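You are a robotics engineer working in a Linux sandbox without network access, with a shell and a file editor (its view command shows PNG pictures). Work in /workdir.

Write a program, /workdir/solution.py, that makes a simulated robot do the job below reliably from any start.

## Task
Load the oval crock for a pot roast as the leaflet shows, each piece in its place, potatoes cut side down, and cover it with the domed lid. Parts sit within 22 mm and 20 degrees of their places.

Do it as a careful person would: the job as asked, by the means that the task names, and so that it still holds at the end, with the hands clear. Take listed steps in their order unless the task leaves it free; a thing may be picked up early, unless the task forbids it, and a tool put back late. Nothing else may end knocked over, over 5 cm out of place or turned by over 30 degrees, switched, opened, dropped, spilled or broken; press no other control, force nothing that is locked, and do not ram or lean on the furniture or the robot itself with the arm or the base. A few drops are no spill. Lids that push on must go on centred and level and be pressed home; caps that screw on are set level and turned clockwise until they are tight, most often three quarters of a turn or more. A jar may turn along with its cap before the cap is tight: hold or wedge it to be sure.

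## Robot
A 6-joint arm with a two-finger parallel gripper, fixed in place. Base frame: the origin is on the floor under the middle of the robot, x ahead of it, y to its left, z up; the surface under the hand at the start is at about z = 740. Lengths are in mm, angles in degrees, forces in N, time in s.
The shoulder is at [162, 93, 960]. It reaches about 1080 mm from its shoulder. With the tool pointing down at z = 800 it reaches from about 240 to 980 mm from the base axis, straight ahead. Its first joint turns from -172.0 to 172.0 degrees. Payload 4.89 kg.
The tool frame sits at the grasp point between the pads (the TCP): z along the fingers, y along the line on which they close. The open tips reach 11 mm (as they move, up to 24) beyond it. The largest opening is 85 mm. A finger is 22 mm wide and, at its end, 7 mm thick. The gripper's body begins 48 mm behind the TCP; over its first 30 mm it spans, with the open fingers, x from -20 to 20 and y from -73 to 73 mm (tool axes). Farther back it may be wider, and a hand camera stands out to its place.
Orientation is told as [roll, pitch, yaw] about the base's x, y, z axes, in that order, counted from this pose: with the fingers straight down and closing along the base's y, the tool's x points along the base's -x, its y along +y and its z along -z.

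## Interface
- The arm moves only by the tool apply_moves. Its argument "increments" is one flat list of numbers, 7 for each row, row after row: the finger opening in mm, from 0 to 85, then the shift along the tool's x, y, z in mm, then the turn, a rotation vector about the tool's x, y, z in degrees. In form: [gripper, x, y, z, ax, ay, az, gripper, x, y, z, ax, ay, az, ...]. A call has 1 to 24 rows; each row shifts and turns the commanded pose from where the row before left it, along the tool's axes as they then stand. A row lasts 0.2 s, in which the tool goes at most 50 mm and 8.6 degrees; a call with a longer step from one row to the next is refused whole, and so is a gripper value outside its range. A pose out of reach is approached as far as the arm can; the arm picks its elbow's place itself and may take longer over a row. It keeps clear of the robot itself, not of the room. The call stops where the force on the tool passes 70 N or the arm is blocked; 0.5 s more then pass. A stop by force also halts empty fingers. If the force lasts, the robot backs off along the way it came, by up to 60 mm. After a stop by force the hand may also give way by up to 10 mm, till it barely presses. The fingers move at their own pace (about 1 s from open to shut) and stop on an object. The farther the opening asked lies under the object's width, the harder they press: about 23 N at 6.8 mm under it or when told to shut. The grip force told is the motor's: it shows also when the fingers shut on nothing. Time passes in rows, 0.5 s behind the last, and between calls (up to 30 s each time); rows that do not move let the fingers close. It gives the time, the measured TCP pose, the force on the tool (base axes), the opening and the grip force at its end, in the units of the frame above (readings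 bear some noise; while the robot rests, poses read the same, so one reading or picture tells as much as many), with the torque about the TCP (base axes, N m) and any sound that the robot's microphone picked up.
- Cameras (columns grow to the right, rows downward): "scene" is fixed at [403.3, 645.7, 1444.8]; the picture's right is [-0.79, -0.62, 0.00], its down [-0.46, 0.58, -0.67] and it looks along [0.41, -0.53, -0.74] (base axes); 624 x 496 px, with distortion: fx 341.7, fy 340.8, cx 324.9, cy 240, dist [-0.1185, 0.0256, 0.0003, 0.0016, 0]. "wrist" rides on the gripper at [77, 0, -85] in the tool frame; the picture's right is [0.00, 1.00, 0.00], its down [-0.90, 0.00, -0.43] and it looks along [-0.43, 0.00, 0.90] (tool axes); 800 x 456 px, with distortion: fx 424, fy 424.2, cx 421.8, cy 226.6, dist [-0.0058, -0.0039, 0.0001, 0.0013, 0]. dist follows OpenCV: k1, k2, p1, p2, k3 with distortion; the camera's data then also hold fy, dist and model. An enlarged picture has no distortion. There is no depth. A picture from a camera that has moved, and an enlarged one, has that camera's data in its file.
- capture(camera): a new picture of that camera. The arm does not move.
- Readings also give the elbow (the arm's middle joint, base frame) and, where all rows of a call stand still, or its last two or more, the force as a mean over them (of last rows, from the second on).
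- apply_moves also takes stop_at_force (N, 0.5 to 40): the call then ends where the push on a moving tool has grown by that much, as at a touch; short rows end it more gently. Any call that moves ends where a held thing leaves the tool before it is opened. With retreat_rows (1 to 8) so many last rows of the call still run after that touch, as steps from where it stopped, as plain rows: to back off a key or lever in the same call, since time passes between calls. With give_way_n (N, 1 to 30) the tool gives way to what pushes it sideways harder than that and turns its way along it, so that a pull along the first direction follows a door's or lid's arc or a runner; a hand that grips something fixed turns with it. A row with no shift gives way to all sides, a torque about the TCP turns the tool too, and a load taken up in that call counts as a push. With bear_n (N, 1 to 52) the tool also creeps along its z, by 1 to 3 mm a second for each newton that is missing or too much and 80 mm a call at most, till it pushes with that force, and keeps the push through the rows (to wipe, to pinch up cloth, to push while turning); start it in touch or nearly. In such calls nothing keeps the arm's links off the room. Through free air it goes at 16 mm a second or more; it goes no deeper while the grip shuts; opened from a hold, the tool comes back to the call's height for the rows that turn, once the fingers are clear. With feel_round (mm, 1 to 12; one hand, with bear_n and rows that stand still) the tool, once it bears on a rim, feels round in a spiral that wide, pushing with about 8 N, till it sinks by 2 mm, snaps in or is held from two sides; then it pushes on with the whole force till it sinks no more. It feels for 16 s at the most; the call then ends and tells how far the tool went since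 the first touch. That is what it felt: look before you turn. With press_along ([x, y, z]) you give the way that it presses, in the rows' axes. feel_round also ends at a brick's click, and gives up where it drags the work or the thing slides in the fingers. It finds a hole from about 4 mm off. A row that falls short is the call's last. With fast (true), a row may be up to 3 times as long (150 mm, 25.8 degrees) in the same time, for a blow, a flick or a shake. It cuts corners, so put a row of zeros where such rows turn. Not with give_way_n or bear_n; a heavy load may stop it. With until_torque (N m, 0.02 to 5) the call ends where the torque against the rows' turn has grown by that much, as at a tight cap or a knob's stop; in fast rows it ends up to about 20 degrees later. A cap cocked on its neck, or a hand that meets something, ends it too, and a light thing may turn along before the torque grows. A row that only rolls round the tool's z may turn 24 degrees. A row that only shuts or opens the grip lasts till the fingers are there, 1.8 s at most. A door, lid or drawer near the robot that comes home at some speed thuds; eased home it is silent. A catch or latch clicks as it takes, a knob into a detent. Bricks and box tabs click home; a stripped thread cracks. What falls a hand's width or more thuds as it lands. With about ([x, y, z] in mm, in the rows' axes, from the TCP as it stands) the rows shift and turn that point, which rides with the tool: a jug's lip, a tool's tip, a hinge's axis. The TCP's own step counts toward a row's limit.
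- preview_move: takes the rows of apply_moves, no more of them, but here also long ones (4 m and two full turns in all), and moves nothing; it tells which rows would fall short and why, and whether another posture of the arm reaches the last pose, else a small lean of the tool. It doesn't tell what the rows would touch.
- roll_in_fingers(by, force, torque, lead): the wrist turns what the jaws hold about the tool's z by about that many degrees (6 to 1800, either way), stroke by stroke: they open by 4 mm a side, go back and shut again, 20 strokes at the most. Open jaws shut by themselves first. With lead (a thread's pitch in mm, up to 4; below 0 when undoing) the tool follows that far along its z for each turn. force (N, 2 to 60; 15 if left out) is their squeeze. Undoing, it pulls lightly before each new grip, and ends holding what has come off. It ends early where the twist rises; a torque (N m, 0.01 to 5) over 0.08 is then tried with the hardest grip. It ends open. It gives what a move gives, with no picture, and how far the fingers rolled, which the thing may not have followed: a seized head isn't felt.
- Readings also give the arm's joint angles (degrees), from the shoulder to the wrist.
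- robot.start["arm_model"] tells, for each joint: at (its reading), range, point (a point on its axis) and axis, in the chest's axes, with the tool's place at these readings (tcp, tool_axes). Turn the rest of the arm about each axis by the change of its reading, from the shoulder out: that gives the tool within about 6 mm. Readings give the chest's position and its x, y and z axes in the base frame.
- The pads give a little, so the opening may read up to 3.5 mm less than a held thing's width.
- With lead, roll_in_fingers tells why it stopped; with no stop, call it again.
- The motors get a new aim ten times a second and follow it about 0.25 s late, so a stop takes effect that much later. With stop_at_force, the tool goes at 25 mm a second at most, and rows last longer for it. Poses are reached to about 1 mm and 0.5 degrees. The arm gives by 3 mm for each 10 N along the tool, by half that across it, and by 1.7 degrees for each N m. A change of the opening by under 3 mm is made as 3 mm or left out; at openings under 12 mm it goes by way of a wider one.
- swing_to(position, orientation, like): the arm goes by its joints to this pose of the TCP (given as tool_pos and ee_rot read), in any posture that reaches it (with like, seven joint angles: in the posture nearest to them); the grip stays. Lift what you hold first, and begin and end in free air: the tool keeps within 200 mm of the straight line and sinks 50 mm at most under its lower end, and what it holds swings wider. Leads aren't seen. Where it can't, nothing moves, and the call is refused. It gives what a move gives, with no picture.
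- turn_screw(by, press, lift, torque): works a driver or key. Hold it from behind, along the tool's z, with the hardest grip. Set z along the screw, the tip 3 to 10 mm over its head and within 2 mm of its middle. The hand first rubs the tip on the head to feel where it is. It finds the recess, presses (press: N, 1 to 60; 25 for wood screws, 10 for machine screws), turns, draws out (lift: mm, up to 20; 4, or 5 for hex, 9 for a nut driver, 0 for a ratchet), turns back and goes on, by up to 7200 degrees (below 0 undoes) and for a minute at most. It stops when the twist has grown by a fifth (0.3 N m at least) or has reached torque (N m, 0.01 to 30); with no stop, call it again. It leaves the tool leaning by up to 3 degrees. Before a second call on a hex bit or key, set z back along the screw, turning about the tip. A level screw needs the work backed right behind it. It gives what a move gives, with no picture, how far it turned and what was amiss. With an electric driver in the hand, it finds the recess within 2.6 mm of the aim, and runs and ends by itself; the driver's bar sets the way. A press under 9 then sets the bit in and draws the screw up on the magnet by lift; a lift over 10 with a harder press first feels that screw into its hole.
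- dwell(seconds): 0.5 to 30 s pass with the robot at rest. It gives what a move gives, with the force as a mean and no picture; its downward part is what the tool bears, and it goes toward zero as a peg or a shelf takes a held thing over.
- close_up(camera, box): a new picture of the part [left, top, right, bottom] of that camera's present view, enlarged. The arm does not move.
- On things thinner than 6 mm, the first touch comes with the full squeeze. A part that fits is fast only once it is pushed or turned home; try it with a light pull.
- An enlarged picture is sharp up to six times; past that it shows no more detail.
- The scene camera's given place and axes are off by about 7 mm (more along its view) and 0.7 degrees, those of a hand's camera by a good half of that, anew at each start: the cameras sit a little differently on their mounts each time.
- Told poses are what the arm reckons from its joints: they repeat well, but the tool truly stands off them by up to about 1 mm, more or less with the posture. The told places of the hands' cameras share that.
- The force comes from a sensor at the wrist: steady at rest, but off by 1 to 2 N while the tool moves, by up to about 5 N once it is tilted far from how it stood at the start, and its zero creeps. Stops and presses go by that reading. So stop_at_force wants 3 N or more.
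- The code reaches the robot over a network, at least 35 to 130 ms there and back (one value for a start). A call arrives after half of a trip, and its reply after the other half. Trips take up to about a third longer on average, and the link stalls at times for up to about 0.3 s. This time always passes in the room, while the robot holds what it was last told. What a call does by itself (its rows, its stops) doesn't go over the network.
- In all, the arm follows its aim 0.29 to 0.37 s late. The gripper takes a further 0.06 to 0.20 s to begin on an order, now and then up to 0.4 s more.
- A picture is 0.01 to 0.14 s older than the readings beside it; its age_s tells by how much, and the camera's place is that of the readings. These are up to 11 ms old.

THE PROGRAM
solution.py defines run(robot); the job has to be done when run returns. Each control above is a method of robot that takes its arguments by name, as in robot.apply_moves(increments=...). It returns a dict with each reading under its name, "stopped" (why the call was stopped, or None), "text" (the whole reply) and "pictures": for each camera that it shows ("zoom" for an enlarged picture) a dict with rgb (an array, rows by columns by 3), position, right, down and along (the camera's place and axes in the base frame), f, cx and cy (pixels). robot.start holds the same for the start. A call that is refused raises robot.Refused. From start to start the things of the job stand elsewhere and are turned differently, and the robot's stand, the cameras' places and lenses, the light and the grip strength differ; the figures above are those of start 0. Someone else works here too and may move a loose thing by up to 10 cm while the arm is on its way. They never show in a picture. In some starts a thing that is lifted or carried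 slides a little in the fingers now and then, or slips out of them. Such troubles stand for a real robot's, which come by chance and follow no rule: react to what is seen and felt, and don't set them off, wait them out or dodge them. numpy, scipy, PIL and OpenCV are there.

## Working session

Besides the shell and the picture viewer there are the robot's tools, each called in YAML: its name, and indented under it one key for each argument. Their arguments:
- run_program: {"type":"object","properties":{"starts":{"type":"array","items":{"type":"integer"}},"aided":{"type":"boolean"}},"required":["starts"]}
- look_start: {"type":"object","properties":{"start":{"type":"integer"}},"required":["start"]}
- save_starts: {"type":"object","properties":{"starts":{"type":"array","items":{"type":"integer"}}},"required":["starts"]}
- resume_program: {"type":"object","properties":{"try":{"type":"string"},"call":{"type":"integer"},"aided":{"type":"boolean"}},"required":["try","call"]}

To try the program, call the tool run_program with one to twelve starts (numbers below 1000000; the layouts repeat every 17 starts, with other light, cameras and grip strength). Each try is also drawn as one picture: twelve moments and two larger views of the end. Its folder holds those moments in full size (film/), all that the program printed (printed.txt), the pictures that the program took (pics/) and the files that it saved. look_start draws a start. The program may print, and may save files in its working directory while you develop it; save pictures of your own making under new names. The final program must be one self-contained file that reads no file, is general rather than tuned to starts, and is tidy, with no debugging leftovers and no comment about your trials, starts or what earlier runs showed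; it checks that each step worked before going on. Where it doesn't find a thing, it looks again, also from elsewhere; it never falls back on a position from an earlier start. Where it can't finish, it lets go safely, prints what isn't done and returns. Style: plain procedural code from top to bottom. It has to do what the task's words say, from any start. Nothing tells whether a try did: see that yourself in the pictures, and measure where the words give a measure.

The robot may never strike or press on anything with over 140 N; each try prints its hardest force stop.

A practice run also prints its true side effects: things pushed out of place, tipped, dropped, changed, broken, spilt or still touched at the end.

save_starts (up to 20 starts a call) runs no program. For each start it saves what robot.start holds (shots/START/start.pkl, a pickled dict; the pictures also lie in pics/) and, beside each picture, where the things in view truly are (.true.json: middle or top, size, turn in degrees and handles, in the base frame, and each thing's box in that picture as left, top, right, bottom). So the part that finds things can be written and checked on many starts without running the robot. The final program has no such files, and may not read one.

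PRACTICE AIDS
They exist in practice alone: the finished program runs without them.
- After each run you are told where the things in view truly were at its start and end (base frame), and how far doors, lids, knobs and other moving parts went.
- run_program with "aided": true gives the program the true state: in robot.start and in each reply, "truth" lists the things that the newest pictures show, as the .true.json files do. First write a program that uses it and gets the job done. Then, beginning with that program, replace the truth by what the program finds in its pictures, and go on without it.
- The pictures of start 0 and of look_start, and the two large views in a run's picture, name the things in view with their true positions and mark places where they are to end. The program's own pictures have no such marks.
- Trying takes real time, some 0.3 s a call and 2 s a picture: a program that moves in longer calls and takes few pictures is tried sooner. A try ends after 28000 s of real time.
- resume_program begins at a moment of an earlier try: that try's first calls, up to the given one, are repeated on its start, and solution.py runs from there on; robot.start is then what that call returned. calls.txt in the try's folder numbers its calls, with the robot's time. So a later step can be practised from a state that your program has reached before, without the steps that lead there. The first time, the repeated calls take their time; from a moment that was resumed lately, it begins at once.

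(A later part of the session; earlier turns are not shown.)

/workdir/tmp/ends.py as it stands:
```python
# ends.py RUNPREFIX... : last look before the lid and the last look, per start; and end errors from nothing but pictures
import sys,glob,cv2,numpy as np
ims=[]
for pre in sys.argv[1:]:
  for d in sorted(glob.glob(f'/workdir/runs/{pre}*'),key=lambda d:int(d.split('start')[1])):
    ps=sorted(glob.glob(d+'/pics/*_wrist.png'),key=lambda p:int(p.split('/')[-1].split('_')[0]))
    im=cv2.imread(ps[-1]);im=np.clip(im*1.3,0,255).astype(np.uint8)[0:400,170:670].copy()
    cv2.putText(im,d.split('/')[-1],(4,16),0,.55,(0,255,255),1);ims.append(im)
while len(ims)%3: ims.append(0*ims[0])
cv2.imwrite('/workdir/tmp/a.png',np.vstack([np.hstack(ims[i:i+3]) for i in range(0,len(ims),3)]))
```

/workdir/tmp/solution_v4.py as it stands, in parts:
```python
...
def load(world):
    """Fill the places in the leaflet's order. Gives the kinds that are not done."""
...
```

View /workdir/runs/045_start64/film.png

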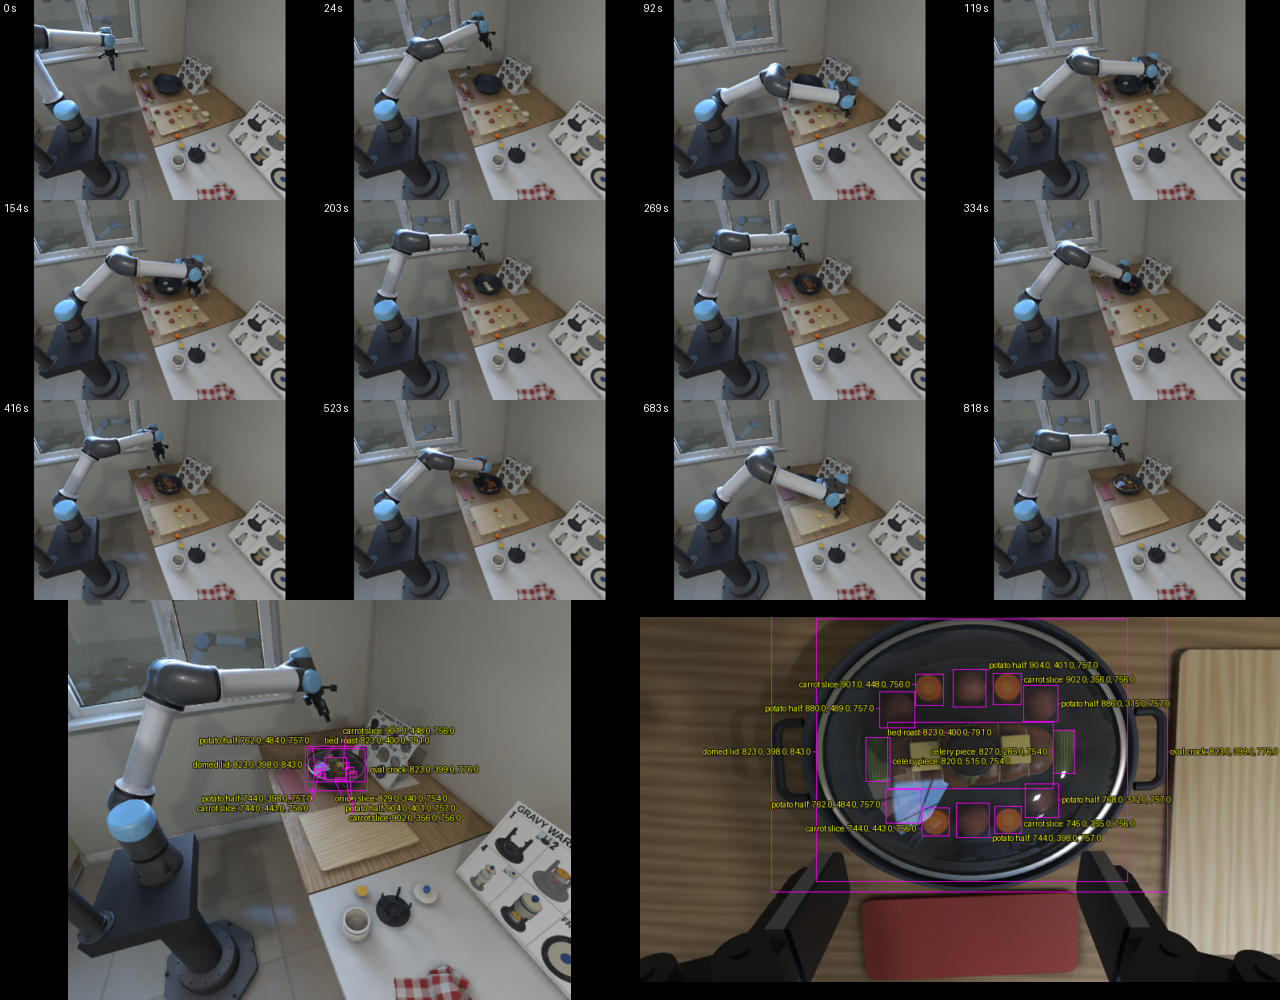

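View /workdir/tmp/a.png

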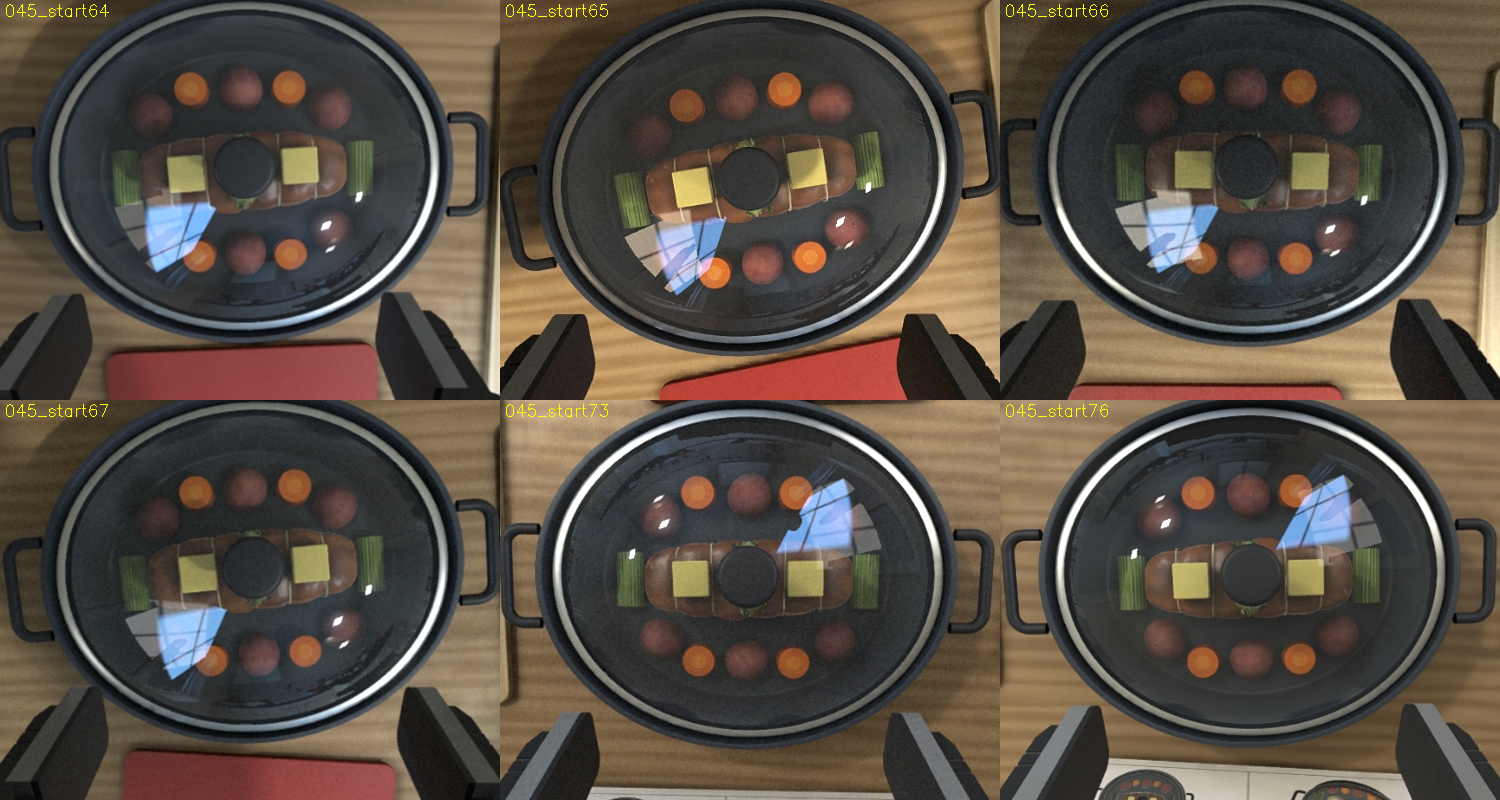

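```bash
cd /workdir; cat > tmp/aims.py <<'E'
import sys,glob,json
for pre in sys.argv[1:]:
  for d in sorted(glob.glob(f'/workdir/runs/{pre}*'),key=lambda d:int(d.split('start')[1])):
    js=sorted(glob.glob(d+'/pics/*_wrist.json'),key=lambda p:int(p.split('/')[-1].split('_')[0]))
    zs=[json.load(open(j))['position'][2] for j in js]
    print(d.split('/')[-1],len(js),'aims',sum(z<1030 for z in zs),''.join('a' if z<1030 else '.' for z in zs))
E
python3 tmp/aims.py 045; head -30 runs/045_start64/calls.txt; ls runs/045_start64
```

```text
045_start64 58 aims 21 ..............a.a.a...a.a.a.a.a.a.a.a.a.a.a.a.a.a.a.a.a.a.
045_start65 54 aims 20 ..............a.a.a.a.a.a.a.a.a.a.a.a.a.a.a.a.a.a.a.a.
045_start66 54 aims 20 ..............a.a.a.a.a.a.a.a.a.a.a.a.a.a.a.a.a.a.a.a.
045_start67 54 aims 20 ..............a.a.a.a.a.a.a.a.a.a.a.a.a.a.a.a.a.a.a.a.
045_start73 54 aims 20 ..............a.a.a.a.a.a.a.a.a.a.a.a.a.a.a.a.a.a.a.a.
045_start76 64 aims 22 ..............a...a.a...a.a.a.a.a.a.a.a.a.a.a...a.a.a.a.a.a.a.a.
1 5.0 s apply_moves
2 5.1 s capture
3 8.1 s apply_moves
4 8.2 s capture
5 11.2 s apply_moves
6 11.3 s capture
7 16.3 s apply_moves
8 16.4 s capture
9 19.9 s apply_moves
10 20.0 s capture
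11 23.7 s apply_moves
12 23.8 s capture
13 26.5 s apply_moves
14 26.6 s capture
15 30.2 s apply_moves
16 30.3 s capture
17 33.8 s apply_moves
18 33.9 s capture
19 39.6 s apply_moves
20 41.1 s apply_moves
21 41.2 s capture
22 44.0 s apply_moves
23 44.1 s capture
24 48.4 s apply_moves
25 48.5 s capture
26 52.0 s apply_moves
27 52.0 s capture
28 85.3 s apply_moves
29 85.5 s capture
30 86.4 s apply_moves
calls.txt
film
film.png
pics
printed.txt
solution.py
```

run_program:
  starts: [68,69,70,71,72,74]

```text
start 68: the program ran to its end; ended at 721 s after 323 calls; force stops 0; side effects: none; picture: runs/046_start68/film.png
truly, at the start (base frame, mm): oval crock middle [777.0, 311.0, 776.0], turned -93.0 degrees; tied roast middle [534.0, 321.0, 779.0], turned -85.0 degrees; domed lid middle [711.0, 714.0, 783.0], turned -84.0 degrees; onion slice middle [859.0, -8.0, 758.0], turned -100.0 degrees; onion slice middle [695.0, 18.0, 758.0], turned -95.0 degrees; onion slice middle [1015.0, -30.0, 748.0], turned -99.0 degrees; potato half middle [629.0, -278.0, 751.0], turned -154.0 degrees; potato half middle [509.0, 130.0, 751.0], turned 77.0 degrees; potato half middle [769.0, -80.0, 761.0], turned 97.0 degrees; potato half middle [535.0, -252.0, 761.0], turned -146.0 degrees; potato half middle [692.0, -207.0, 761.0], turned 17.0 degrees; potato half middle [626.0, -68.0, 761.0], turned -89.0 degrees; carrot slice middle [468.0, -107.0, 750.0], turned 24.0 degrees; carrot slice middle [488.0, -188.0, 750.0], turned -67.0 degrees; carrot slice middle [866.0, -213.0, 760.0], turned 173.0 degrees; carrot slice middle [700.0, -64.0, 760.0], turned -91.0 degrees
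truly, at the end (base frame, mm): oval crock middle [777.0, 311.0, 776.0], turned -93.0 degrees; tied roast middle [776.0, 309.0, 791.0], turned -94.0 degrees; domed lid middle [776.0, 312.0, 843.0], turned 177.0 degrees; onion slice middle [773.0, 251.0, 754.0], turned -77.0 degrees; onion slice middle [778.0, 313.0, 754.0], turned -38.0 degrees; onion slice middle [781.0, 373.0, 754.0], turned -73.0 degrees; potato half middle [840.0, 395.0, 757.0], turned -31.0 degrees; potato half middle [722.0, 401.0, 757.0], turned 37.0 degrees; potato half middle [856.0, 306.0, 757.0], turned 122.0 degrees; potato half middle [830.0, 222.0, 757.0], turned -144.0 degrees; potato half middle [696.0, 316.0, 757.0], turned 55.0 degrees; potato half middle [712.0, 230.0, 757.0], turned -35.0 degrees; carrot slice middle [695.0, 271.0, 756.0], turned 37.0 degrees; carrot slice middle [701.0, 362.0, 756.0], turned -43.0 degrees; carrot slice middle [857.0, 353.0, 756.0], turned 173.0 degrees; carrot slice middle [853.0, 260.0, 756.0], turned -56.0 degrees
The crock is loaded and covered.

start 69: the program ran to its end; ended at 868 s after 362 calls; force stops 0; side effects: none; picture: runs/046_start69/film.png
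truly, at the start (base frame, mm): oval crock middle [830.0, 392.0, 776.0], turned -90.0 degrees; tied roast middle [576.0, 432.0, 779.0], turned -90.0 degrees; domed lid middle [759.0, 787.0, 783.0], turned -84.0 degrees; onion slice middle [909.0, 92.0, 758.0], turned -100.0 degrees; onion slice middle [964.0, -14.0, 755.0], turned 133.0 degrees; onion slice middle [960.0, -117.0, 755.0], turned 19.0 degrees; potato half middle [587.0, 153.0, 760.0], turned 36.0 degrees; potato half middle [595.0, 74.0, 761.0], turned -175.0 degrees; potato half middle [521.0, -80.0, 751.0], turned 77.0 degrees; potato half middle [752.0, -126.0, 761.0], turned 51.0 degrees; potato half middle [661.0, -41.0, 761.0], turned 171.0 degrees; potato half middle [676.0, 32.0, 761.0], turned -89.0 degrees; carrot slice middle [600.0, -194.0, 750.0], turned 163.0 degrees; carrot slice middle [815.0, -80.0, 760.0], turned 120.0 degrees; carrot slice middle [633.0, 302.0, 756.0], turned 58.0 degrees; carrot slice middle [750.0, 36.0, 760.0], turned -91.0 degrees
truly, at the end (base frame, mm): oval crock middle [830.0, 392.0, 776.0], turned -90.0 degrees; tied roast middle [833.0, 391.0, 791.0], turned -91.0 degrees; domed lid middle [831.0, 395.0, 843.0], turned 180.0 degrees; onion slice middle [832.0, 393.0, 754.0], turned -49.0 degrees; onion slice middle [831.0, 331.0, 754.0], turned 158.0 degrees; onion slice middle [834.0, 455.0, 754.0], turned 54.0 degrees; potato half middle [773.0, 478.0, 757.0], turned -52.0 degrees; potato half middle [910.0, 394.0, 757.0], turned -154.0 degrees; potato half middle [890.0, 479.0, 757.0], turned 135.0 degrees; potato half middle [750.0, 393.0, 757.0], turned 85.0 degrees; potato half middle [890.0, 309.0, 757.0], turned 150.0 degrees; potato half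 middle [772.0, 305.0, 757.0], turned -38.0 degrees; carrot slice middle [909.0, 439.0, 756.0], turned -171.0 degrees; carrot slice middle [752.0, 346.0, 756.0], turned 115.0 degrees; carrot slice middle [909.0, 350.0, 756.0], turned 51.0 degrees; carrot slice middle [751.0, 438.0, 756.0], turned -124.0 degrees
The crock is loaded and covered.

start 70: the program ran to its end; ended at 784 s after 332 calls; force stops 0; side effects: none; picture: runs/046_start70/film.png
truly, at the start (base frame, mm): oval crock middle [837.0, 285.0, 776.0], turned -89.0 degrees; tied roast middle [584.0, 313.0, 779.0], turned -87.0 degrees; domed lid middle [758.0, 722.0, 783.0], turned -93.0 degrees; onion slice middle [909.0, -8.0, 758.0], turned -100.0 degrees; onion slice middle [954.0, -195.0, 757.0], turned 95.0 degrees; onion slice middle [786.0, 5.0, 758.0], turned -162.0 degrees; potato half middle [517.0, 179.0, 758.0], turned -154.0 degrees; potato half middle [593.0, -252.0, 761.0], turned -119.0 degrees; potato half middle [576.0, 87.0, 751.0], turned -22.0 degrees; potato half middle [617.0, -123.0, 761.0], turned 175.0 degrees; potato half middle [526.0, -86.0, 751.0], turned 162.0 degrees; potato half middle [676.0, -68.0, 761.0], turned -89.0 degrees; carrot slice middle [603.0, -3.0, 760.0], turned -128.0 degrees; carrot slice middle [814.0, -284.0, 750.0], turned 110.0 degrees; carrot slice middle [1068.0, -8.0, 750.0], turned -6.0 degrees; carrot slice middle [750.0, -64.0, 760.0], turned -91.0 degrees
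truly, at the end (base frame, mm): oval crock middle [837.0, 285.0, 776.0], turned -89.0 degrees; tied roast middle [838.0, 282.0, 791.0], turned -90.0 degrees; domed lid middle [839.0, 284.0, 843.0], turned -179.0 degrees; onion slice middle [838.0, 349.0, 754.0], turned -37.0 degrees; onion slice middle [839.0, 286.0, 754.0], turned 121.0 degrees; onion slice middle [839.0, 224.0, 754.0], turned -121.0 degrees; potato half middle [777.0, 372.0, 757.0], turned 166.0 degrees; potato half middle [757.0, 282.0, 757.0], turned -72.0 degrees; potato half middle [896.0, 199.0, 757.0], turned -15.0 degrees; potato half middle [779.0, 198.0, 757.0], turned -122.0 degrees; potato half middle [896.0, 371.0, 757.0], turned -137.0 degrees; potato half middle [917.0, 285.0, 757.0], turned -60.0 degrees; carrot slice middle [916.0, 240.0, 756.0], turned -104.0 degrees; carrot slice middle [915.0, 331.0, 756.0], turned -140.0 degrees; carrot slice middle [759.0, 329.0, 756.0], turned 178.0 degrees; carrot slice middle [759.0, 238.0, 756.0], turned -89.0 degrees
The crock is loaded and covered.

start 71: the program ran to its end; ended at 801 s after 342 calls; force stops 0; side effects: none; picture: runs/046_start71/film.png
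truly, at the start (base frame, mm): oval crock middle [847.0, 363.0, 776.0], turned -91.0 degrees; tied roast middle [594.0, 360.0, 779.0], turned -89.0 degrees; domed lid middle [726.0, 761.0, 783.0], turned -94.0 degrees; onion slice middle [909.0, 42.0, 758.0], turned -100.0 degrees; onion slice middle [929.0, -50.0, 758.0], turned -173.0 degrees; onion slice middle [849.0, -74.0, 758.0], turned 156.0 degrees; potato half middle [531.0, 143.0, 751.0], turned 107.0 degrees; potato half middle [665.0, -144.0, 761.0], turned 5.0 degrees; potato half middle [656.0, 164.0, 751.0], turned -85.0 degrees; potato half middle [551.0, -98.0, 758.0], turned 47.0 degrees; potato half middle [808.0, 86.0, 761.0], turned -71.0 degrees; potato half middle [676.0, -18.0, 761.0], turned -89.0 degrees; carrot slice middle [520.0, 40.0, 750.0], turned -150.0 degrees; carrot slice middle [1013.0, 55.0, 750.0], turned 48.0 degrees; carrot slice middle [648.0, -238.0, 750.0], turned 94.0 degrees; carrot slice middle [750.0, -14.0, 760.0], turned -91.0 degrees
truly, at the end (base frame, mm): oval crock middle [847.0, 363.0, 776.0], turned -91.0 degrees; tied roast middle [847.0, 361.0, 791.0], turned -92.0 degrees; domed lid middle [846.0, 361.0, 843.0], turned 179.0 degrees; onion slice middle [847.0, 301.0, 754.0], turned -78.0 degrees; onion slice middle [851.0, 424.0, 754.0], turned -141.0 degrees; potato half middle [907.0, 447.0, 757.0], turned 132.0 degrees; potato half middle [787.0, 276.0, 757.0], turned 65.0 degrees; potato half middle [903.0, 275.0, 757.0], turned -123.0 degrees; potato half middle [926.0, 359.0, 757.0], turned 178.0 degrees; potato half middle [766.0, 363.0, 757.0], turned -88.0 degrees; potato half middle [789.0, 449.0, 757.0], turned -112.0 degrees; carrot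 slice middle [768.0, 407.0, 756.0], turned 178.0 degrees; carrot slice middle [927.0, 407.0, 756.0], turned 94.0 degrees; carrot slice middle [924.0, 315.0, 756.0], turned 160.0 degrees; carrot slice middle [766.0, 318.0, 756.0], turned -99.0 degrees; celery piece middle [848.0, 476.0, 754.0], turned 89.0 degrees
The crock is loaded and covered.

start 72: the program ran to its end; ended at 730 s after 318 calls; force stops 0; side effects: none; picture: runs/046_start72/film.png
truly, at the start (base frame, mm): oval crock middle [742.0, 359.0, 776.0], turned -91.0 degrees; tied roast middle [488.0, 333.0, 779.0], turned -96.0 degrees; domed lid middle [640.0, 736.0, 783.0], turned -88.0 degrees; onion slice middle [809.0, 42.0, 758.0], turned -100.0 degrees; onion slice middle [753.0, -252.0, 748.0], turned 51.0 degrees; onion slice middle [981.0, -218.0, 748.0], turned -55.0 degrees; potato half middle [481.0, 10.0, 761.0], turned 95.0 degrees; potato half middle [582.0, 66.0, 761.0], turned -85.0 degrees; potato half middle [650.0, -259.0, 751.0], turned -59.0 degrees; potato half middle [715.0, -99.0, 761.0], turned -160.0 degrees; potato half middle [488.0, 195.0, 761.0], turned 124.0 degrees; potato half middle [576.0, -18.0, 761.0], turned -89.0 degrees; carrot slice middle [987.0, 51.0, 750.0], turned -32.0 degrees; carrot slice middle [475.0, -196.0, 760.0], turned 105.0 degrees; carrot slice middle [583.0, -234.0, 750.0], turned -175.0 degrees; carrot slice middle [650.0, -14.0, 760.0], turned -91.0 degrees
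truly, at the end (base frame, mm): oval crock middle [742.0, 359.0, 776.0], turned -91.0 degrees; tied roast middle [741.0, 356.0, 791.0], turned -91.0 degrees; domed lid middle [740.0, 361.0, 843.0], turned 179.0 degrees; onion slice middle [742.0, 300.0, 754.0], turned -76.0 degrees; onion slice middle [743.0, 361.0, 754.0], turned 145.0 degrees; onion slice middle [745.0, 421.0, 754.0], turned -12.0 degrees; potato half middle [684.0, 446.0, 757.0], turned 70.0 degrees; potato half middle [801.0, 446.0, 757.0], turned -38.0 degrees; potato half middle [662.0, 361.0, 757.0], turned -7.0 degrees; potato half middle [822.0, 359.0, 757.0], turned -124.0 degrees; potato half middle [799.0, 274.0, 757.0], turned 77.0 degrees; potato half middle [682.0, 273.0, 757.0], turned -37.0 degrees; carrot slice middle [820.0, 314.0, 756.0], turned -7.0 degrees; carrot slice middle [663.0, 407.0, 756.0], turned 165.0 degrees; carrot slice middle [662.0, 315.0, 756.0], turned 112.0 degrees; carrot slice middle [821.0, 404.0, 756.0], turned -96.0 degrees
The crock is loaded and covered.

start 74: the program ran to its end; ended at 752 s after 336 calls; force stops 0; side effects: none; picture: runs/046_start74/film.png
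truly, at the start (base frame, mm): oval crock middle [737.0, 354.0, 776.0], turned -89.0 degrees; tied roast middle [481.0, 347.0, 779.0], turned -86.0 degrees; domed lid middle [650.0, 761.0, 783.0], turned -93.0 degrees; onion slice middle [809.0, 42.0, 758.0], turned -100.0 degrees; onion slice middle [858.0, -57.0, 756.0], turned -132.0 degrees; onion slice middle [724.0, -201.0, 758.0], turned 37.0 degrees; potato half middle [430.0, 189.0, 757.0], turned 162.0 degrees; potato half middle [419.0, 85.0, 751.0], turned 9.0 degrees; potato half middle [525.0, -136.0, 761.0], turned -153.0 degrees; potato half middle [513.0, -12.0, 761.0], turned -55.0 degrees; potato half middle [425.0, -37.0, 751.0], turned 135.0 degrees; potato half middle [576.0, -18.0, 761.0], turned -89.0 degrees; carrot slice middle [476.0, -248.0, 750.0], turned 138.0 degrees; carrot slice middle [562.0, -225.0, 750.0], turned 107.0 degrees; carrot slice middle [996.0, -129.0, 750.0], turned 82.0 degrees; carrot slice middle [650.0, -14.0, 760.0], turned -91.0 degrees
truly, at the end (base frame, mm): oval crock middle [737.0, 354.0, 776.0], turned -89.0 degrees; tied roast middle [739.0, 352.0, 791.0], turned -91.0 degrees; domed lid middle [737.0, 356.0, 843.0], turned 180.0 degrees; onion slice middle [739.0, 294.0, 754.0], turned -75.0 degrees; onion slice middle [739.0, 417.0, 754.0], turned -79.0 degrees; onion slice middle [738.0, 355.0, 754.0], turned 121.0 degrees; potato half middle [678.0, 267.0, 757.0], turned 172.0 degrees; potato half middle [797.0, 271.0, 757.0], turned -22.0 degrees; potato half middle [657.0, 354.0, 757.0], turned -102.0 degrees; potato half middle [795.0, 444.0, 757.0], turned 3.0 degrees; potato half middle [678.0, 441.0, 757.0], turned 126.0 degrees; potato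 half middle [817.0, 355.0, 757.0], turned -57.0 degrees; carrot slice middle [817.0, 309.0, 756.0], turned 145.0 degrees; carrot slice middle [659.0, 399.0, 756.0], turned -32.0 degrees; carrot slice middle [816.0, 399.0, 756.0], turned 143.0 degrees; carrot slice middle [659.0, 309.0, 756.0], turned -96.0 degrees
The crock is loaded and covered.
```

```bash
cd /workdir; cmp solution.py tmp/solution_v4.py && echo same; python3 tmp/aims.py 045 046; python3 tmp/ends.py 046; cat tmp/sheet.py
```

```text
same
045_start64 58 aims 21 ..............a.a.a...a.a.a.a.a.a.a.a.a.a.a.a.a.a.a.a.a.a.
045_start65 54 aims 20 ..............a.a.a.a.a.a.a.a.a.a.a.a.a.a.a.a.a.a.a.a.
045_start66 54 aims 20 ..............a.a.a.a.a.a.a.a.a.a.a.a.a.a.a.a.a.a.a.a.
045_start67 54 aims 20 ..............a.a.a.a.a.a.a.a.a.a.a.a.a.a.a.a.a.a.a.a.
045_start73 54 aims 20 ..............a.a.a.a.a.a.a.a.a.a.a.a.a.a.a.a.a.a.a.a.
045_start76 64 aims 22 ..............a...a.a...a.a.a.a.a.a.a.a.a.a.a...a.a.a.a.a.a.a.a.
046_start68 58 aims 21 ..............a.a.a.a.a.a.a.a.a.a.a.a.a.a.a.a.a.a.a...a.a.
046_start69 60 aims 21 ..............a...a...a.a.a.a.a.a.a.a.a.a.a.a.a.a.a.a.a.a.a.
046_start70 54 aims 20 ..............a.a.a.a.a.a.a.a.a.a.a.a.a.a.a.a.a.a.a.a.
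046_start71 54 aims 20 ..............a.a.a.a.a.a.a.a.a.a.a.a.a.a.a.a.a.a.a.a.
046_start72 54 aims 20 ..............a.a.a.a.a.a.a.a.a.a.a.a.a.a.a.a.a.a.a.a.
046_start74 64 aims 21 ..............a...a...a.a.a.a.a.a.a.a.a.a.a.a...a.a.a.a.a.a...a.
import sys,glob,cv2,numpy as np
out=sys.argv[1];ims=[]
for a in sys.argv[2:]:
    r,rng=a.split(':');lo,hi=map(int,rng.split('-'))
    ps=sorted(glob.glob(f'/workdir/runs/{r}/pics/*_wrist.png'),key=lambda p:int(p.split('/')[-1].split('_')[0]))
    for i in range(lo,hi+1):
        im=np.clip(cv2.imread(ps[i])*1.35,0,255).astype(np.uint8)[0:420,160:680]
        im=cv2.resize(im,None,fx=.55,fy=.55,interpolation=cv2.INTER_AREA)
        cv2.putText(im,f'{r[-2:]}:{i} c{ps[i].split("/")[-1][:3]}',(4,16),0,.55,(0,255,255),1);ims.append(im)
while len(ims)%6: ims.append(0*ims[0])
cv2.imwrite(out,np.vstack([np.hstack(ims[i:i+6]) for i in range(0,len(ims),6)]))
```

View /workdir/tmp/a.png

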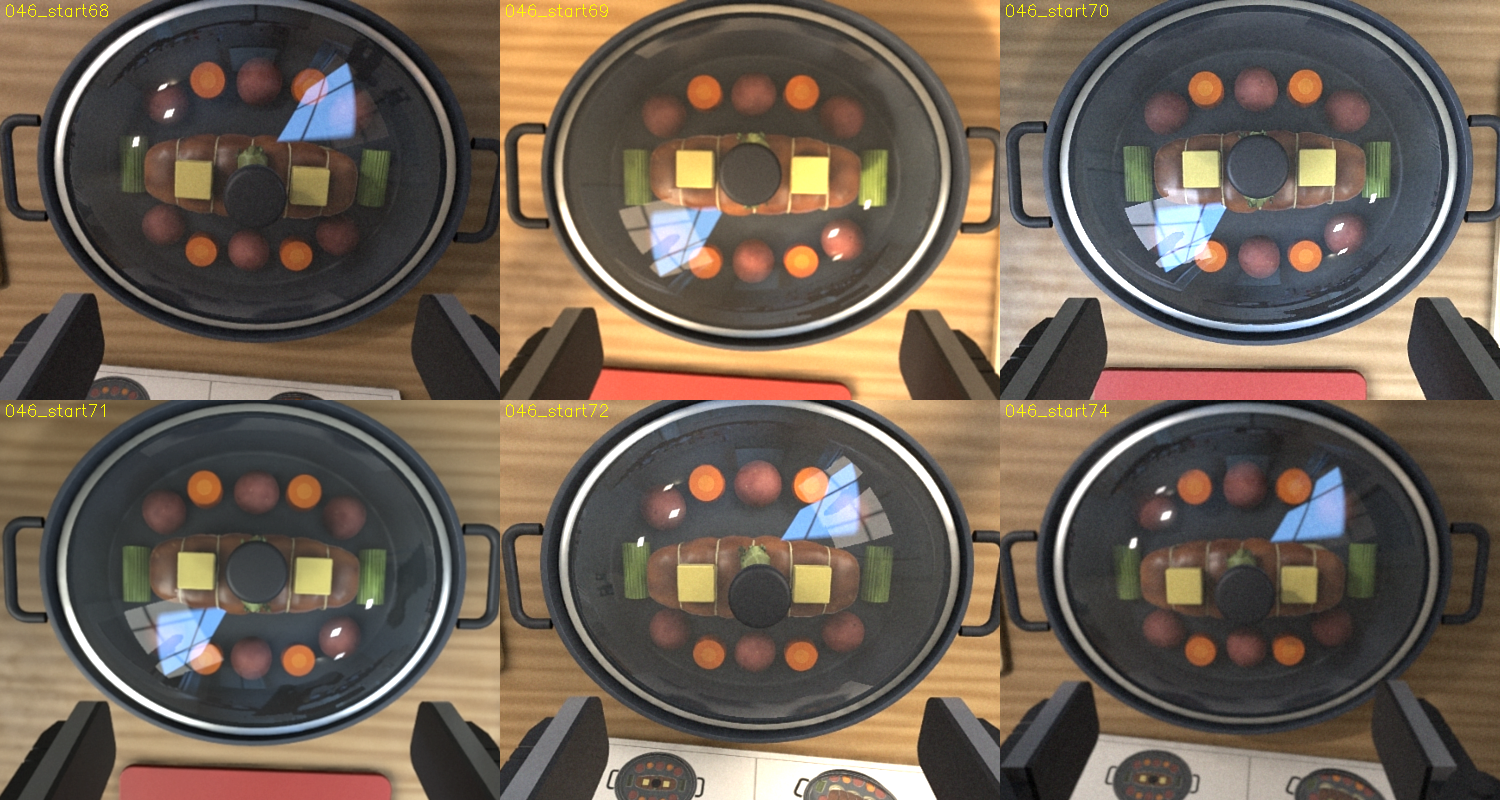

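```bash
cd /workdir && python3 tmp/sheet.py tmp/b.png 045_start64:18-23 045_start76:14-25 045_start76:44-49 && python3 tmp/sheet.py tmp/c.png 046_start68:50-55 046_start69:14-25 && python3 tmp/sheet.py tmp/d.png 046_start74:14-25 046_start74:44-49 046_start74:58-63; for r in 045_start64 045_start76 046_start68 046_start69 046_start74; do echo $r; cat runs/$r/printed.txt; done
```

```text
045_start64
The crock is loaded and covered.
045_start76
The crock is loaded and covered.
046_start68
The crock is loaded and covered.
046_start69
The crock is loaded and covered.
046_start74
The crock is loaded and covered.
```

View /workdir/tmp/b.png

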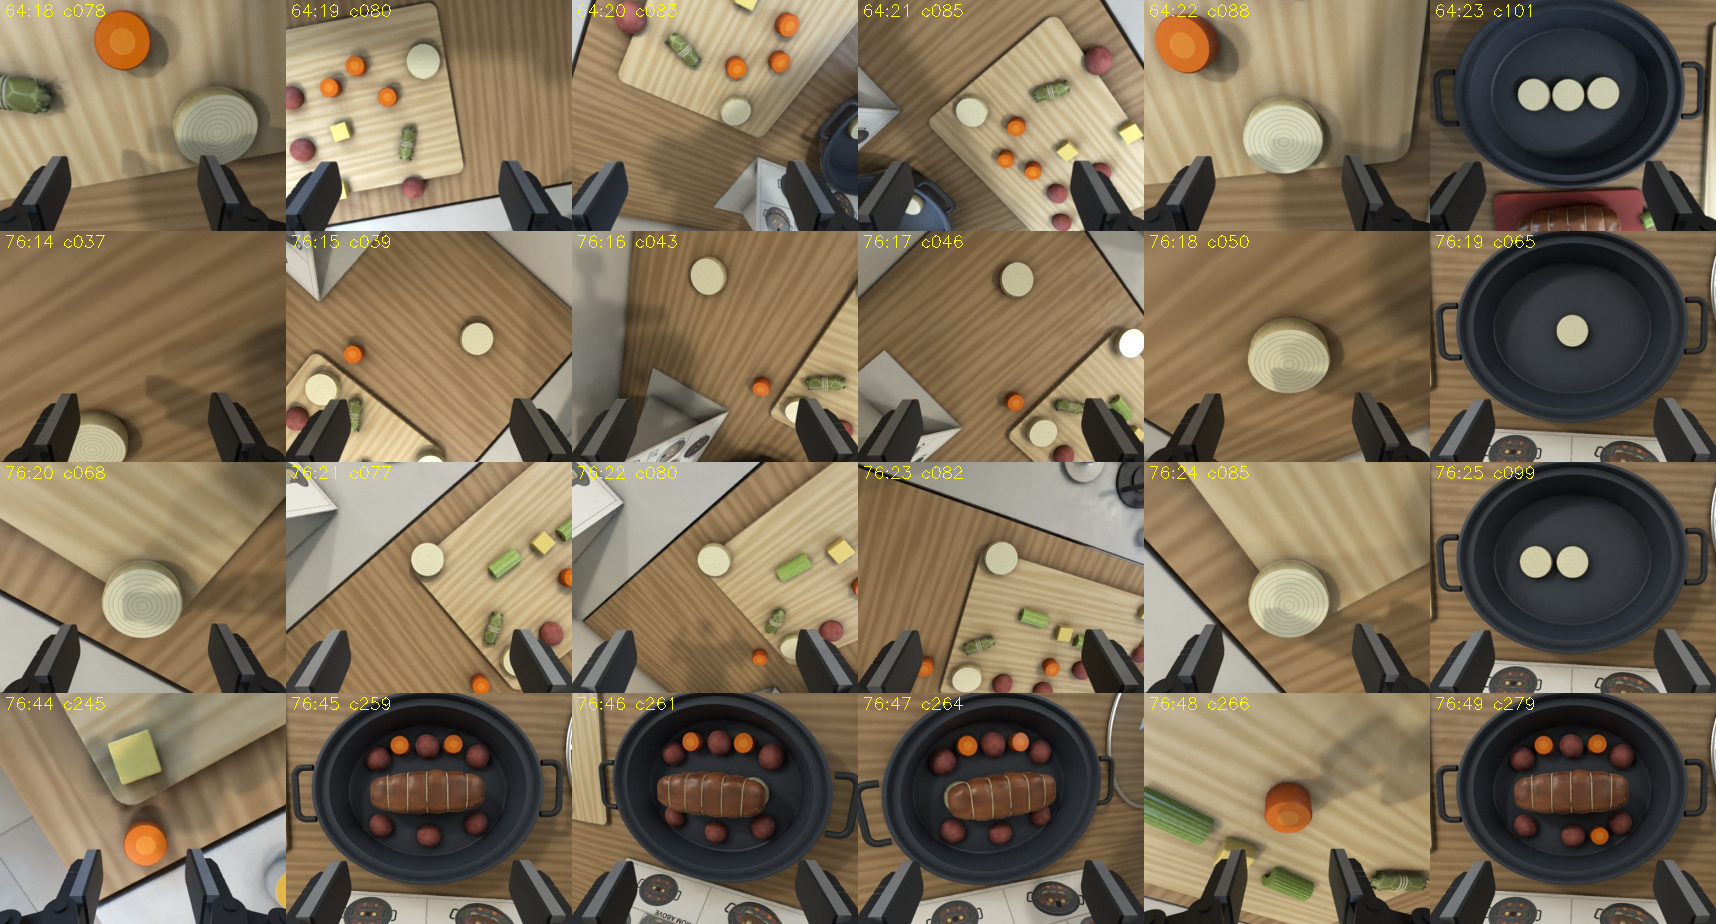

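View /workdir/tmp/c.png

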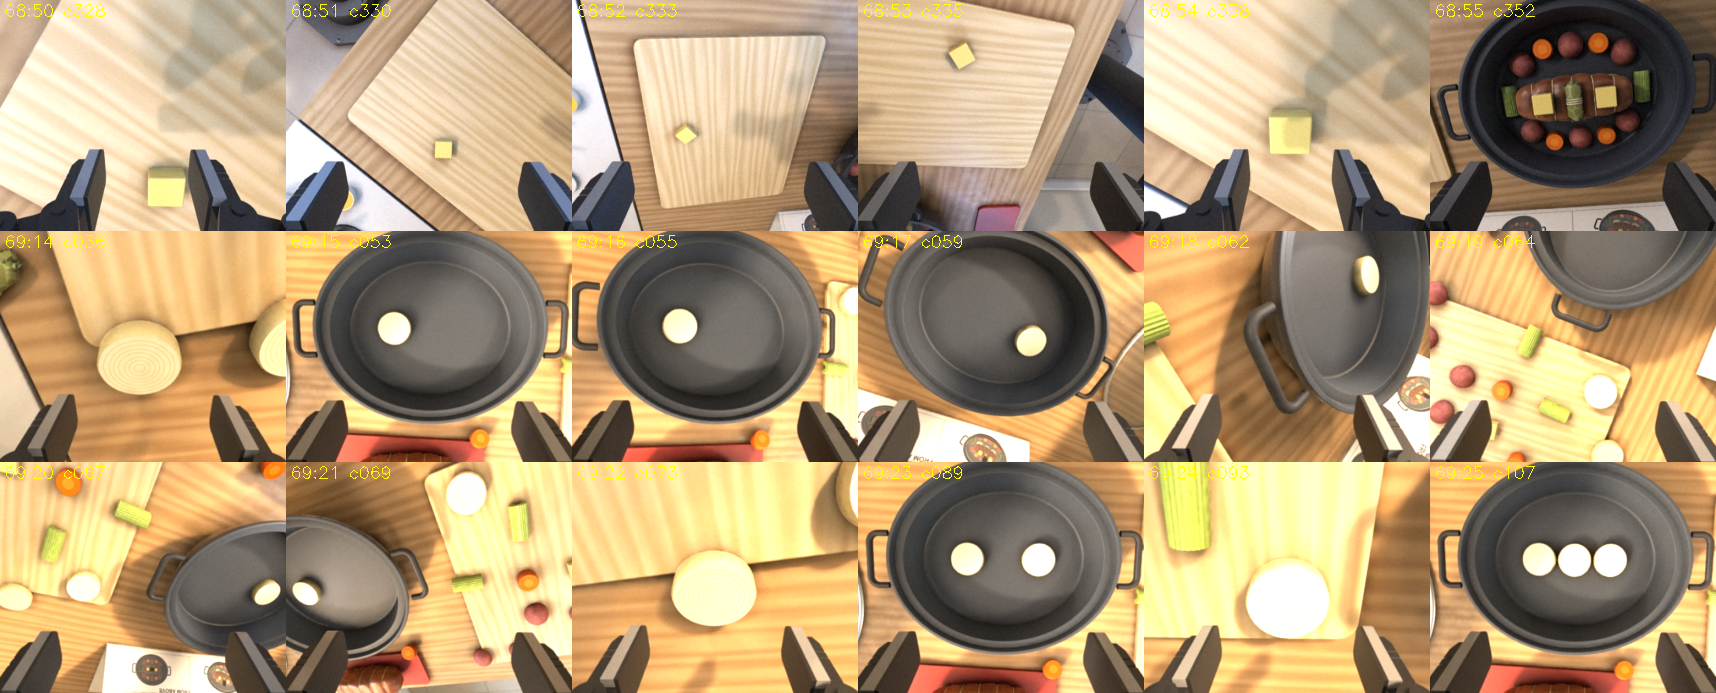

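View /workdir/tmp/d.png

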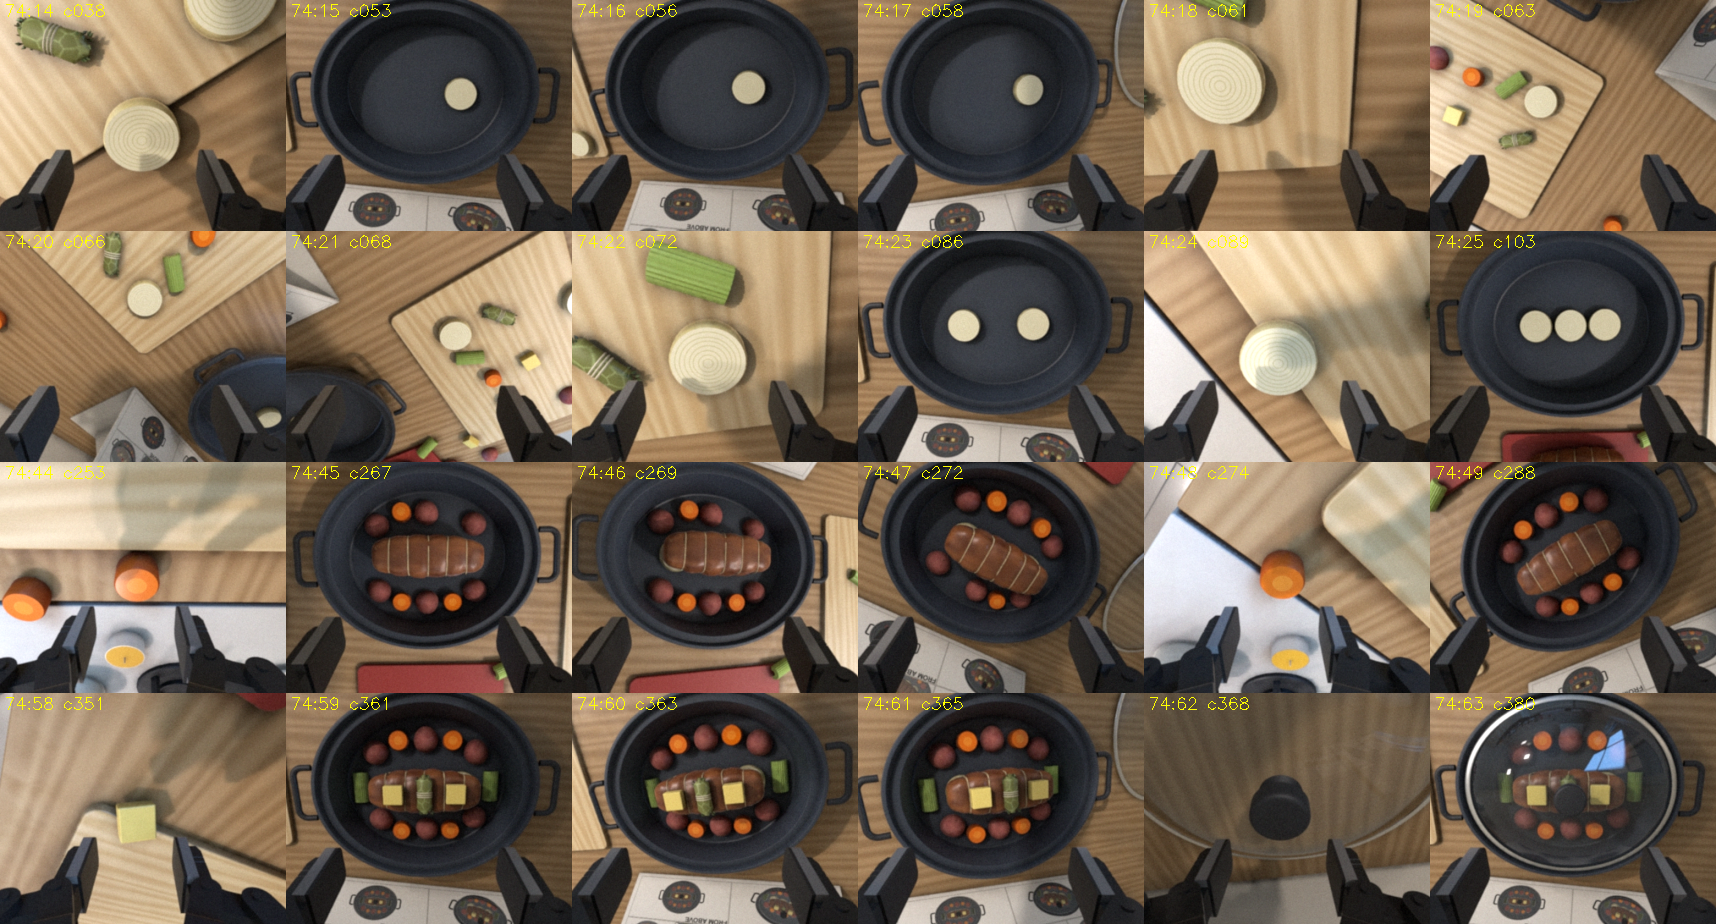

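```bash
cd /workdir && ls runs/045_start76/pics | sed -n 36,48p; sed -n 60,76p runs/045_start76/calls.txt; echo; sed -n 50,66p runs/046_start69/calls.txt; python3 - <<'E'
import json,glob
for r,i in (('046_start69',18),('045_start76',20),('045_start76',24)):
    js=sorted(glob.glob(f'/workdir/runs/{r}/pics/*_wrist.json'),key=lambda p:int(p.split('/')[-1].split('_')[0]))
    d=json.load(open(js[i]));print(js[i],d['position'],d['along'])
E
cat > tmp/enderr.py <<'E'
import numpy as np
P={'onion':[(0,0),(-61,0),(61,0)],'roast':[(0,0)],'lid':[(0,0)],'potato':[(u,s*v) for u,v in ((0,80),(-88,61),(88,61)) for s in (1,-1)],'carrot':[(u,v) for u in (-46,46) for v in (-79.5,79.5)],'celery':[(-115.5,0),(115.5,0)]}
D={64:((823,399,-88),dict(roast=[(823,400)],lid=[(823,398)],onion=[(829,340)],potato=[(880,489),(762,484),(904,401),(744,398),(886,315),(768,312)],carrot=[(901,448),(744,443),(745,355),(902,356)],celery=[(820,515),(827,285)])),
65:((819,242,-91),dict(roast=[(821,241)],lid=[(820,243)],onion=[(820,182),(821,305),(822,243)],potato=[(880,153),(901,241),(881,330),(740,244),(761,329),(760,157)],carrot=[(741,290),(898,196),(899,288),(740,198)])),
66:((847,330,-90),dict(roast=[(848,326)],lid=[(848,330)],onion=[(848,392),(847,331),(846,269)],potato=[(788,244),(928,332),(905,417),(788,416),(765,330),(905,244)],carrot=[(767,285),(925,283),(768,375),(925,377)])),
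67:((904,-127,-135),dict(roast=[(904,-128)],lid=[(904,-127)],onion=[(906,-127),(862,-171),(950,-84)],potato=[(848,-71),(1007,-109),(960,-185),(800,-145),(924,-24),(884,-228)],carrot=[(992,-151),(925,-215),(881,-38),(817,-103)])),
73:((524,-63,-91),dict(roast=[(525,-61)],lid=[(524,-61)],onion=[(525,-124)],potato=[(605,-63),(584,24),(583,-148),(444,-60),(465,-147),(469,32)],carrot=[(444,-108),(444,-17),(603,-109),(604,-17)],celery=[(526,54),(524,-178)])),
76:((591,5,-89),dict(roast=[(593,4)],lid=[(592,6)],onion=[(595,-60)],potato=[(512,4),(530,92),(648,92),(671,6),(534,-83),(652,-80)],carrot=[(672,-41),(513,-43),(511,48),(669,53)],celery=[(589,120),(595,-111)])),
68:((777,311,-93),dict(roast=[(776,309)],lid=[(776,312)],onion=[(773,251),(778,313),(781,373)],potato=[(840,395),(722,401),(856,306),(830,222),(696,316),(712,230)],carrot=[(695,271),(701,362),(857,353),(853,260)])),
69:((830,392,-90),dict(roast=[(833,391)],lid=[(831,395)],onion=[(832,393),(831,331),(834,455)],potato=[(773,478),(910,394),(890,479),(750,393),(890,309),(772,305)],carrot=[(909,439),(752,346),(909,350),(751,438)])),
70:((837,285,-89),dict(roast=[(838,282)],lid=[(839,284)],onion=[(838,349),(839,286),(839,224)],potato=[(777,372),(757,282),(896,199),(779,198),(896,371),(917,285)],carrot=[(916,240),(915,331),(759,329),(759,238)])),
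71:((847,363,-91),dict(roast=[(847,361)],lid=[(846,361)],onion=[(847,301),(851,424)],potato=[(907,447),(787,276),(903,275),(926,359),(766,363),(789,449)],carrot=[(768,407),(927,407),(924,315),(766,318)],celery=[(848,476)])),
72:((742,359,-91),dict(roast=[(741,356)],lid=[(740,361)],onion=[(742,300),(743,361),(745,421)],potato=[(684,446),(801,446),(662,361),(822,359),(799,274),(682,273)],carrot=[(820,314),(663,407),(662,315),(821,404)])),
74:((737,354,-89),dict(roast=[(739,352)],lid=[(737,356)],onion=[(739,294),(739,417),(738,355)],potato=[(678,267),(797,271),(657,354),(795,444),(678,441),(817,355)],carrot=[(817,309),(659,399),(816,399),(659,309)]))}
for s,((x,y,a),T) in D.items():
    a=np.radians(a);R=np.array([[np.cos(a),-np.sin(a)],[np.sin(a),np.cos(a)]])
    print(s,{k:round(max(np.linalg.norm(np.array(P[k])-(np.array(p)-(x,y))@R,axis=1).min() for p in v),1) for k,v in T.items()})
E
python3 tmp/enderr.py; python3 - <<'E'
import cv2,glob,numpy as np
def g(r,i): return cv2.imread(sorted(glob.glob(f'/workdir/runs/{r}/pics/*_wrist.png'),key=lambda p:int(p.split('/')[-1].split('_')[0]))[i])
cv2.imwrite('/workdir/tmp/b.png',np.vstack([np.hstack([g('046_start69',16),g('046_start69',18)]),np.hstack([g('045_start76',20),g('045_start76',24)])]))
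E
```

```text
043_wrist.png
046_wrist.json
046_wrist.png
050_wrist.json
050_wrist.png
065_wrist.json
065_wrist.png
068_wrist.json
068_wrist.png
077_wrist.json
077_wrist.png
080_wrist.json
080_wrist.png
60 154.7 s capture
61 157.3 s apply_moves
62 157.4 s capture
63 160.9 s apply_moves
64 161.0 s capture
65 170.8 s apply_moves
66 170.8 s capture
67 171.7 s apply_moves
68 173.9 s apply_moves
69 175.4 s apply_moves
70 177.2 s apply_moves
71 178.7 s apply_moves
72 183.4 s apply_moves
73 184.2 s apply_moves
74 189.4 s apply_moves
75 190.9 s apply_moves
76 192.7 s apply_moves

50 132.5 s apply_moves
51 132.6 s capture
52 136.8 s apply_moves
53 136.9 s capture
54 142.4 s apply_moves
55 142.4 s capture
56 152.9 s apply_moves
57 154.3 s apply_moves
58 154.3 s capture
59 155.3 s apply_moves
60 157.6 s apply_moves
61 159.2 s apply_moves
62 160.5 s apply_moves
63 162.0 s apply_moves
64 166.0 s apply_moves
65 166.9 s apply_moves
66 172.1 s apply_moves
/workdir/runs/046_start69/pics/062_wrist.json [762.4, 102.9, 939.2] [0.3763, 0.5798, -0.7226]
/workdir/runs/045_start76/pics/068_wrist.json [621.7, -480.9, 901.4] [0.2458, -0.3509, -0.9036]
/workdir/runs/045_start76/pics/085_wrist.json [600.9, -503.7, 901.5] [0.358, -0.2343, -0.9039]
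64 {'roast': np.float64(1.0), 'lid': np.float64(1.0), 'onion': np.float64(4.3), 'potato': np.float64(4.2), 'carrot': np.float64(4.7), 'celery': np.float64(1.4)}
65 {'roast': np.float64(2.2), 'lid': np.float64(1.4), 'onion': np.float64(3.2), 'potato': np.float64(4.0), 'carrot': np.float64(1.4)}
66 {'roast': np.float64(4.1), 'lid': np.float64(1.0), 'onion': np.float64(1.4), 'potato': np.float64(3.6), 'carrot': np.float64(1.8)}
67 {'roast': np.float64(1.0), 'lid': np.float64(0.0), 'onion': np.float64(2.9), 'potato': np.float64(4.5), 'carrot': np.float64(2.8)}
73 {'roast': np.float64(2.2), 'lid': np.float64(2.0), 'onion': np.float64(2.1), 'potato': np.float64(7.4), 'carrot': np.float64(1.9), 'celery': np.float64(2.1)}
76 {'roast': np.float64(2.2), 'lid': np.float64(1.4), 'onion': np.float64(5.0), 'potato': np.float64(3.2), 'carrot': np.float64(1.6), 'celery': np.float64(2.1)}
68 {'roast': np.float64(2.2), 'lid': np.float64(1.4), 'onion': np.float64(2.2), 'potato': np.float64(3.9), 'carrot': np.float64(1.8)}
69 {'roast': np.float64(3.2), 'lid': np.float64(3.2), 'onion': np.float64(4.5), 'potato': np.float64(5.1), 'carrot': np.float64(4.0)}
70 {'roast': np.float64(3.2), 'lid': np.float64(2.2), 'onion': np.float64(3.6), 'potato': np.float64(3.6), 'carrot': np.float64(2.4)}
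71 {'roast': np.float64(2.0), 'lid': np.float64(2.2), 'onion': np.float64(2.9), 'potato': np.float64(3.9), 'carrot': np.float64(3.4), 'celery': np.float64(2.7)}
72 {'roast': np.float64(3.2), 'lid': np.float64(2.8), 'onion': np.float64(2.3), 'potato': np.float64(4.7), 'carrot': np.float64(2.5)}
74 {'roast': np.float64(2.8), 'lid': np.float64(2.0), 'onion': np.float64(3.7), 'potato': np.float64(4.7), 'carrot': np.float64(2.5)}
```

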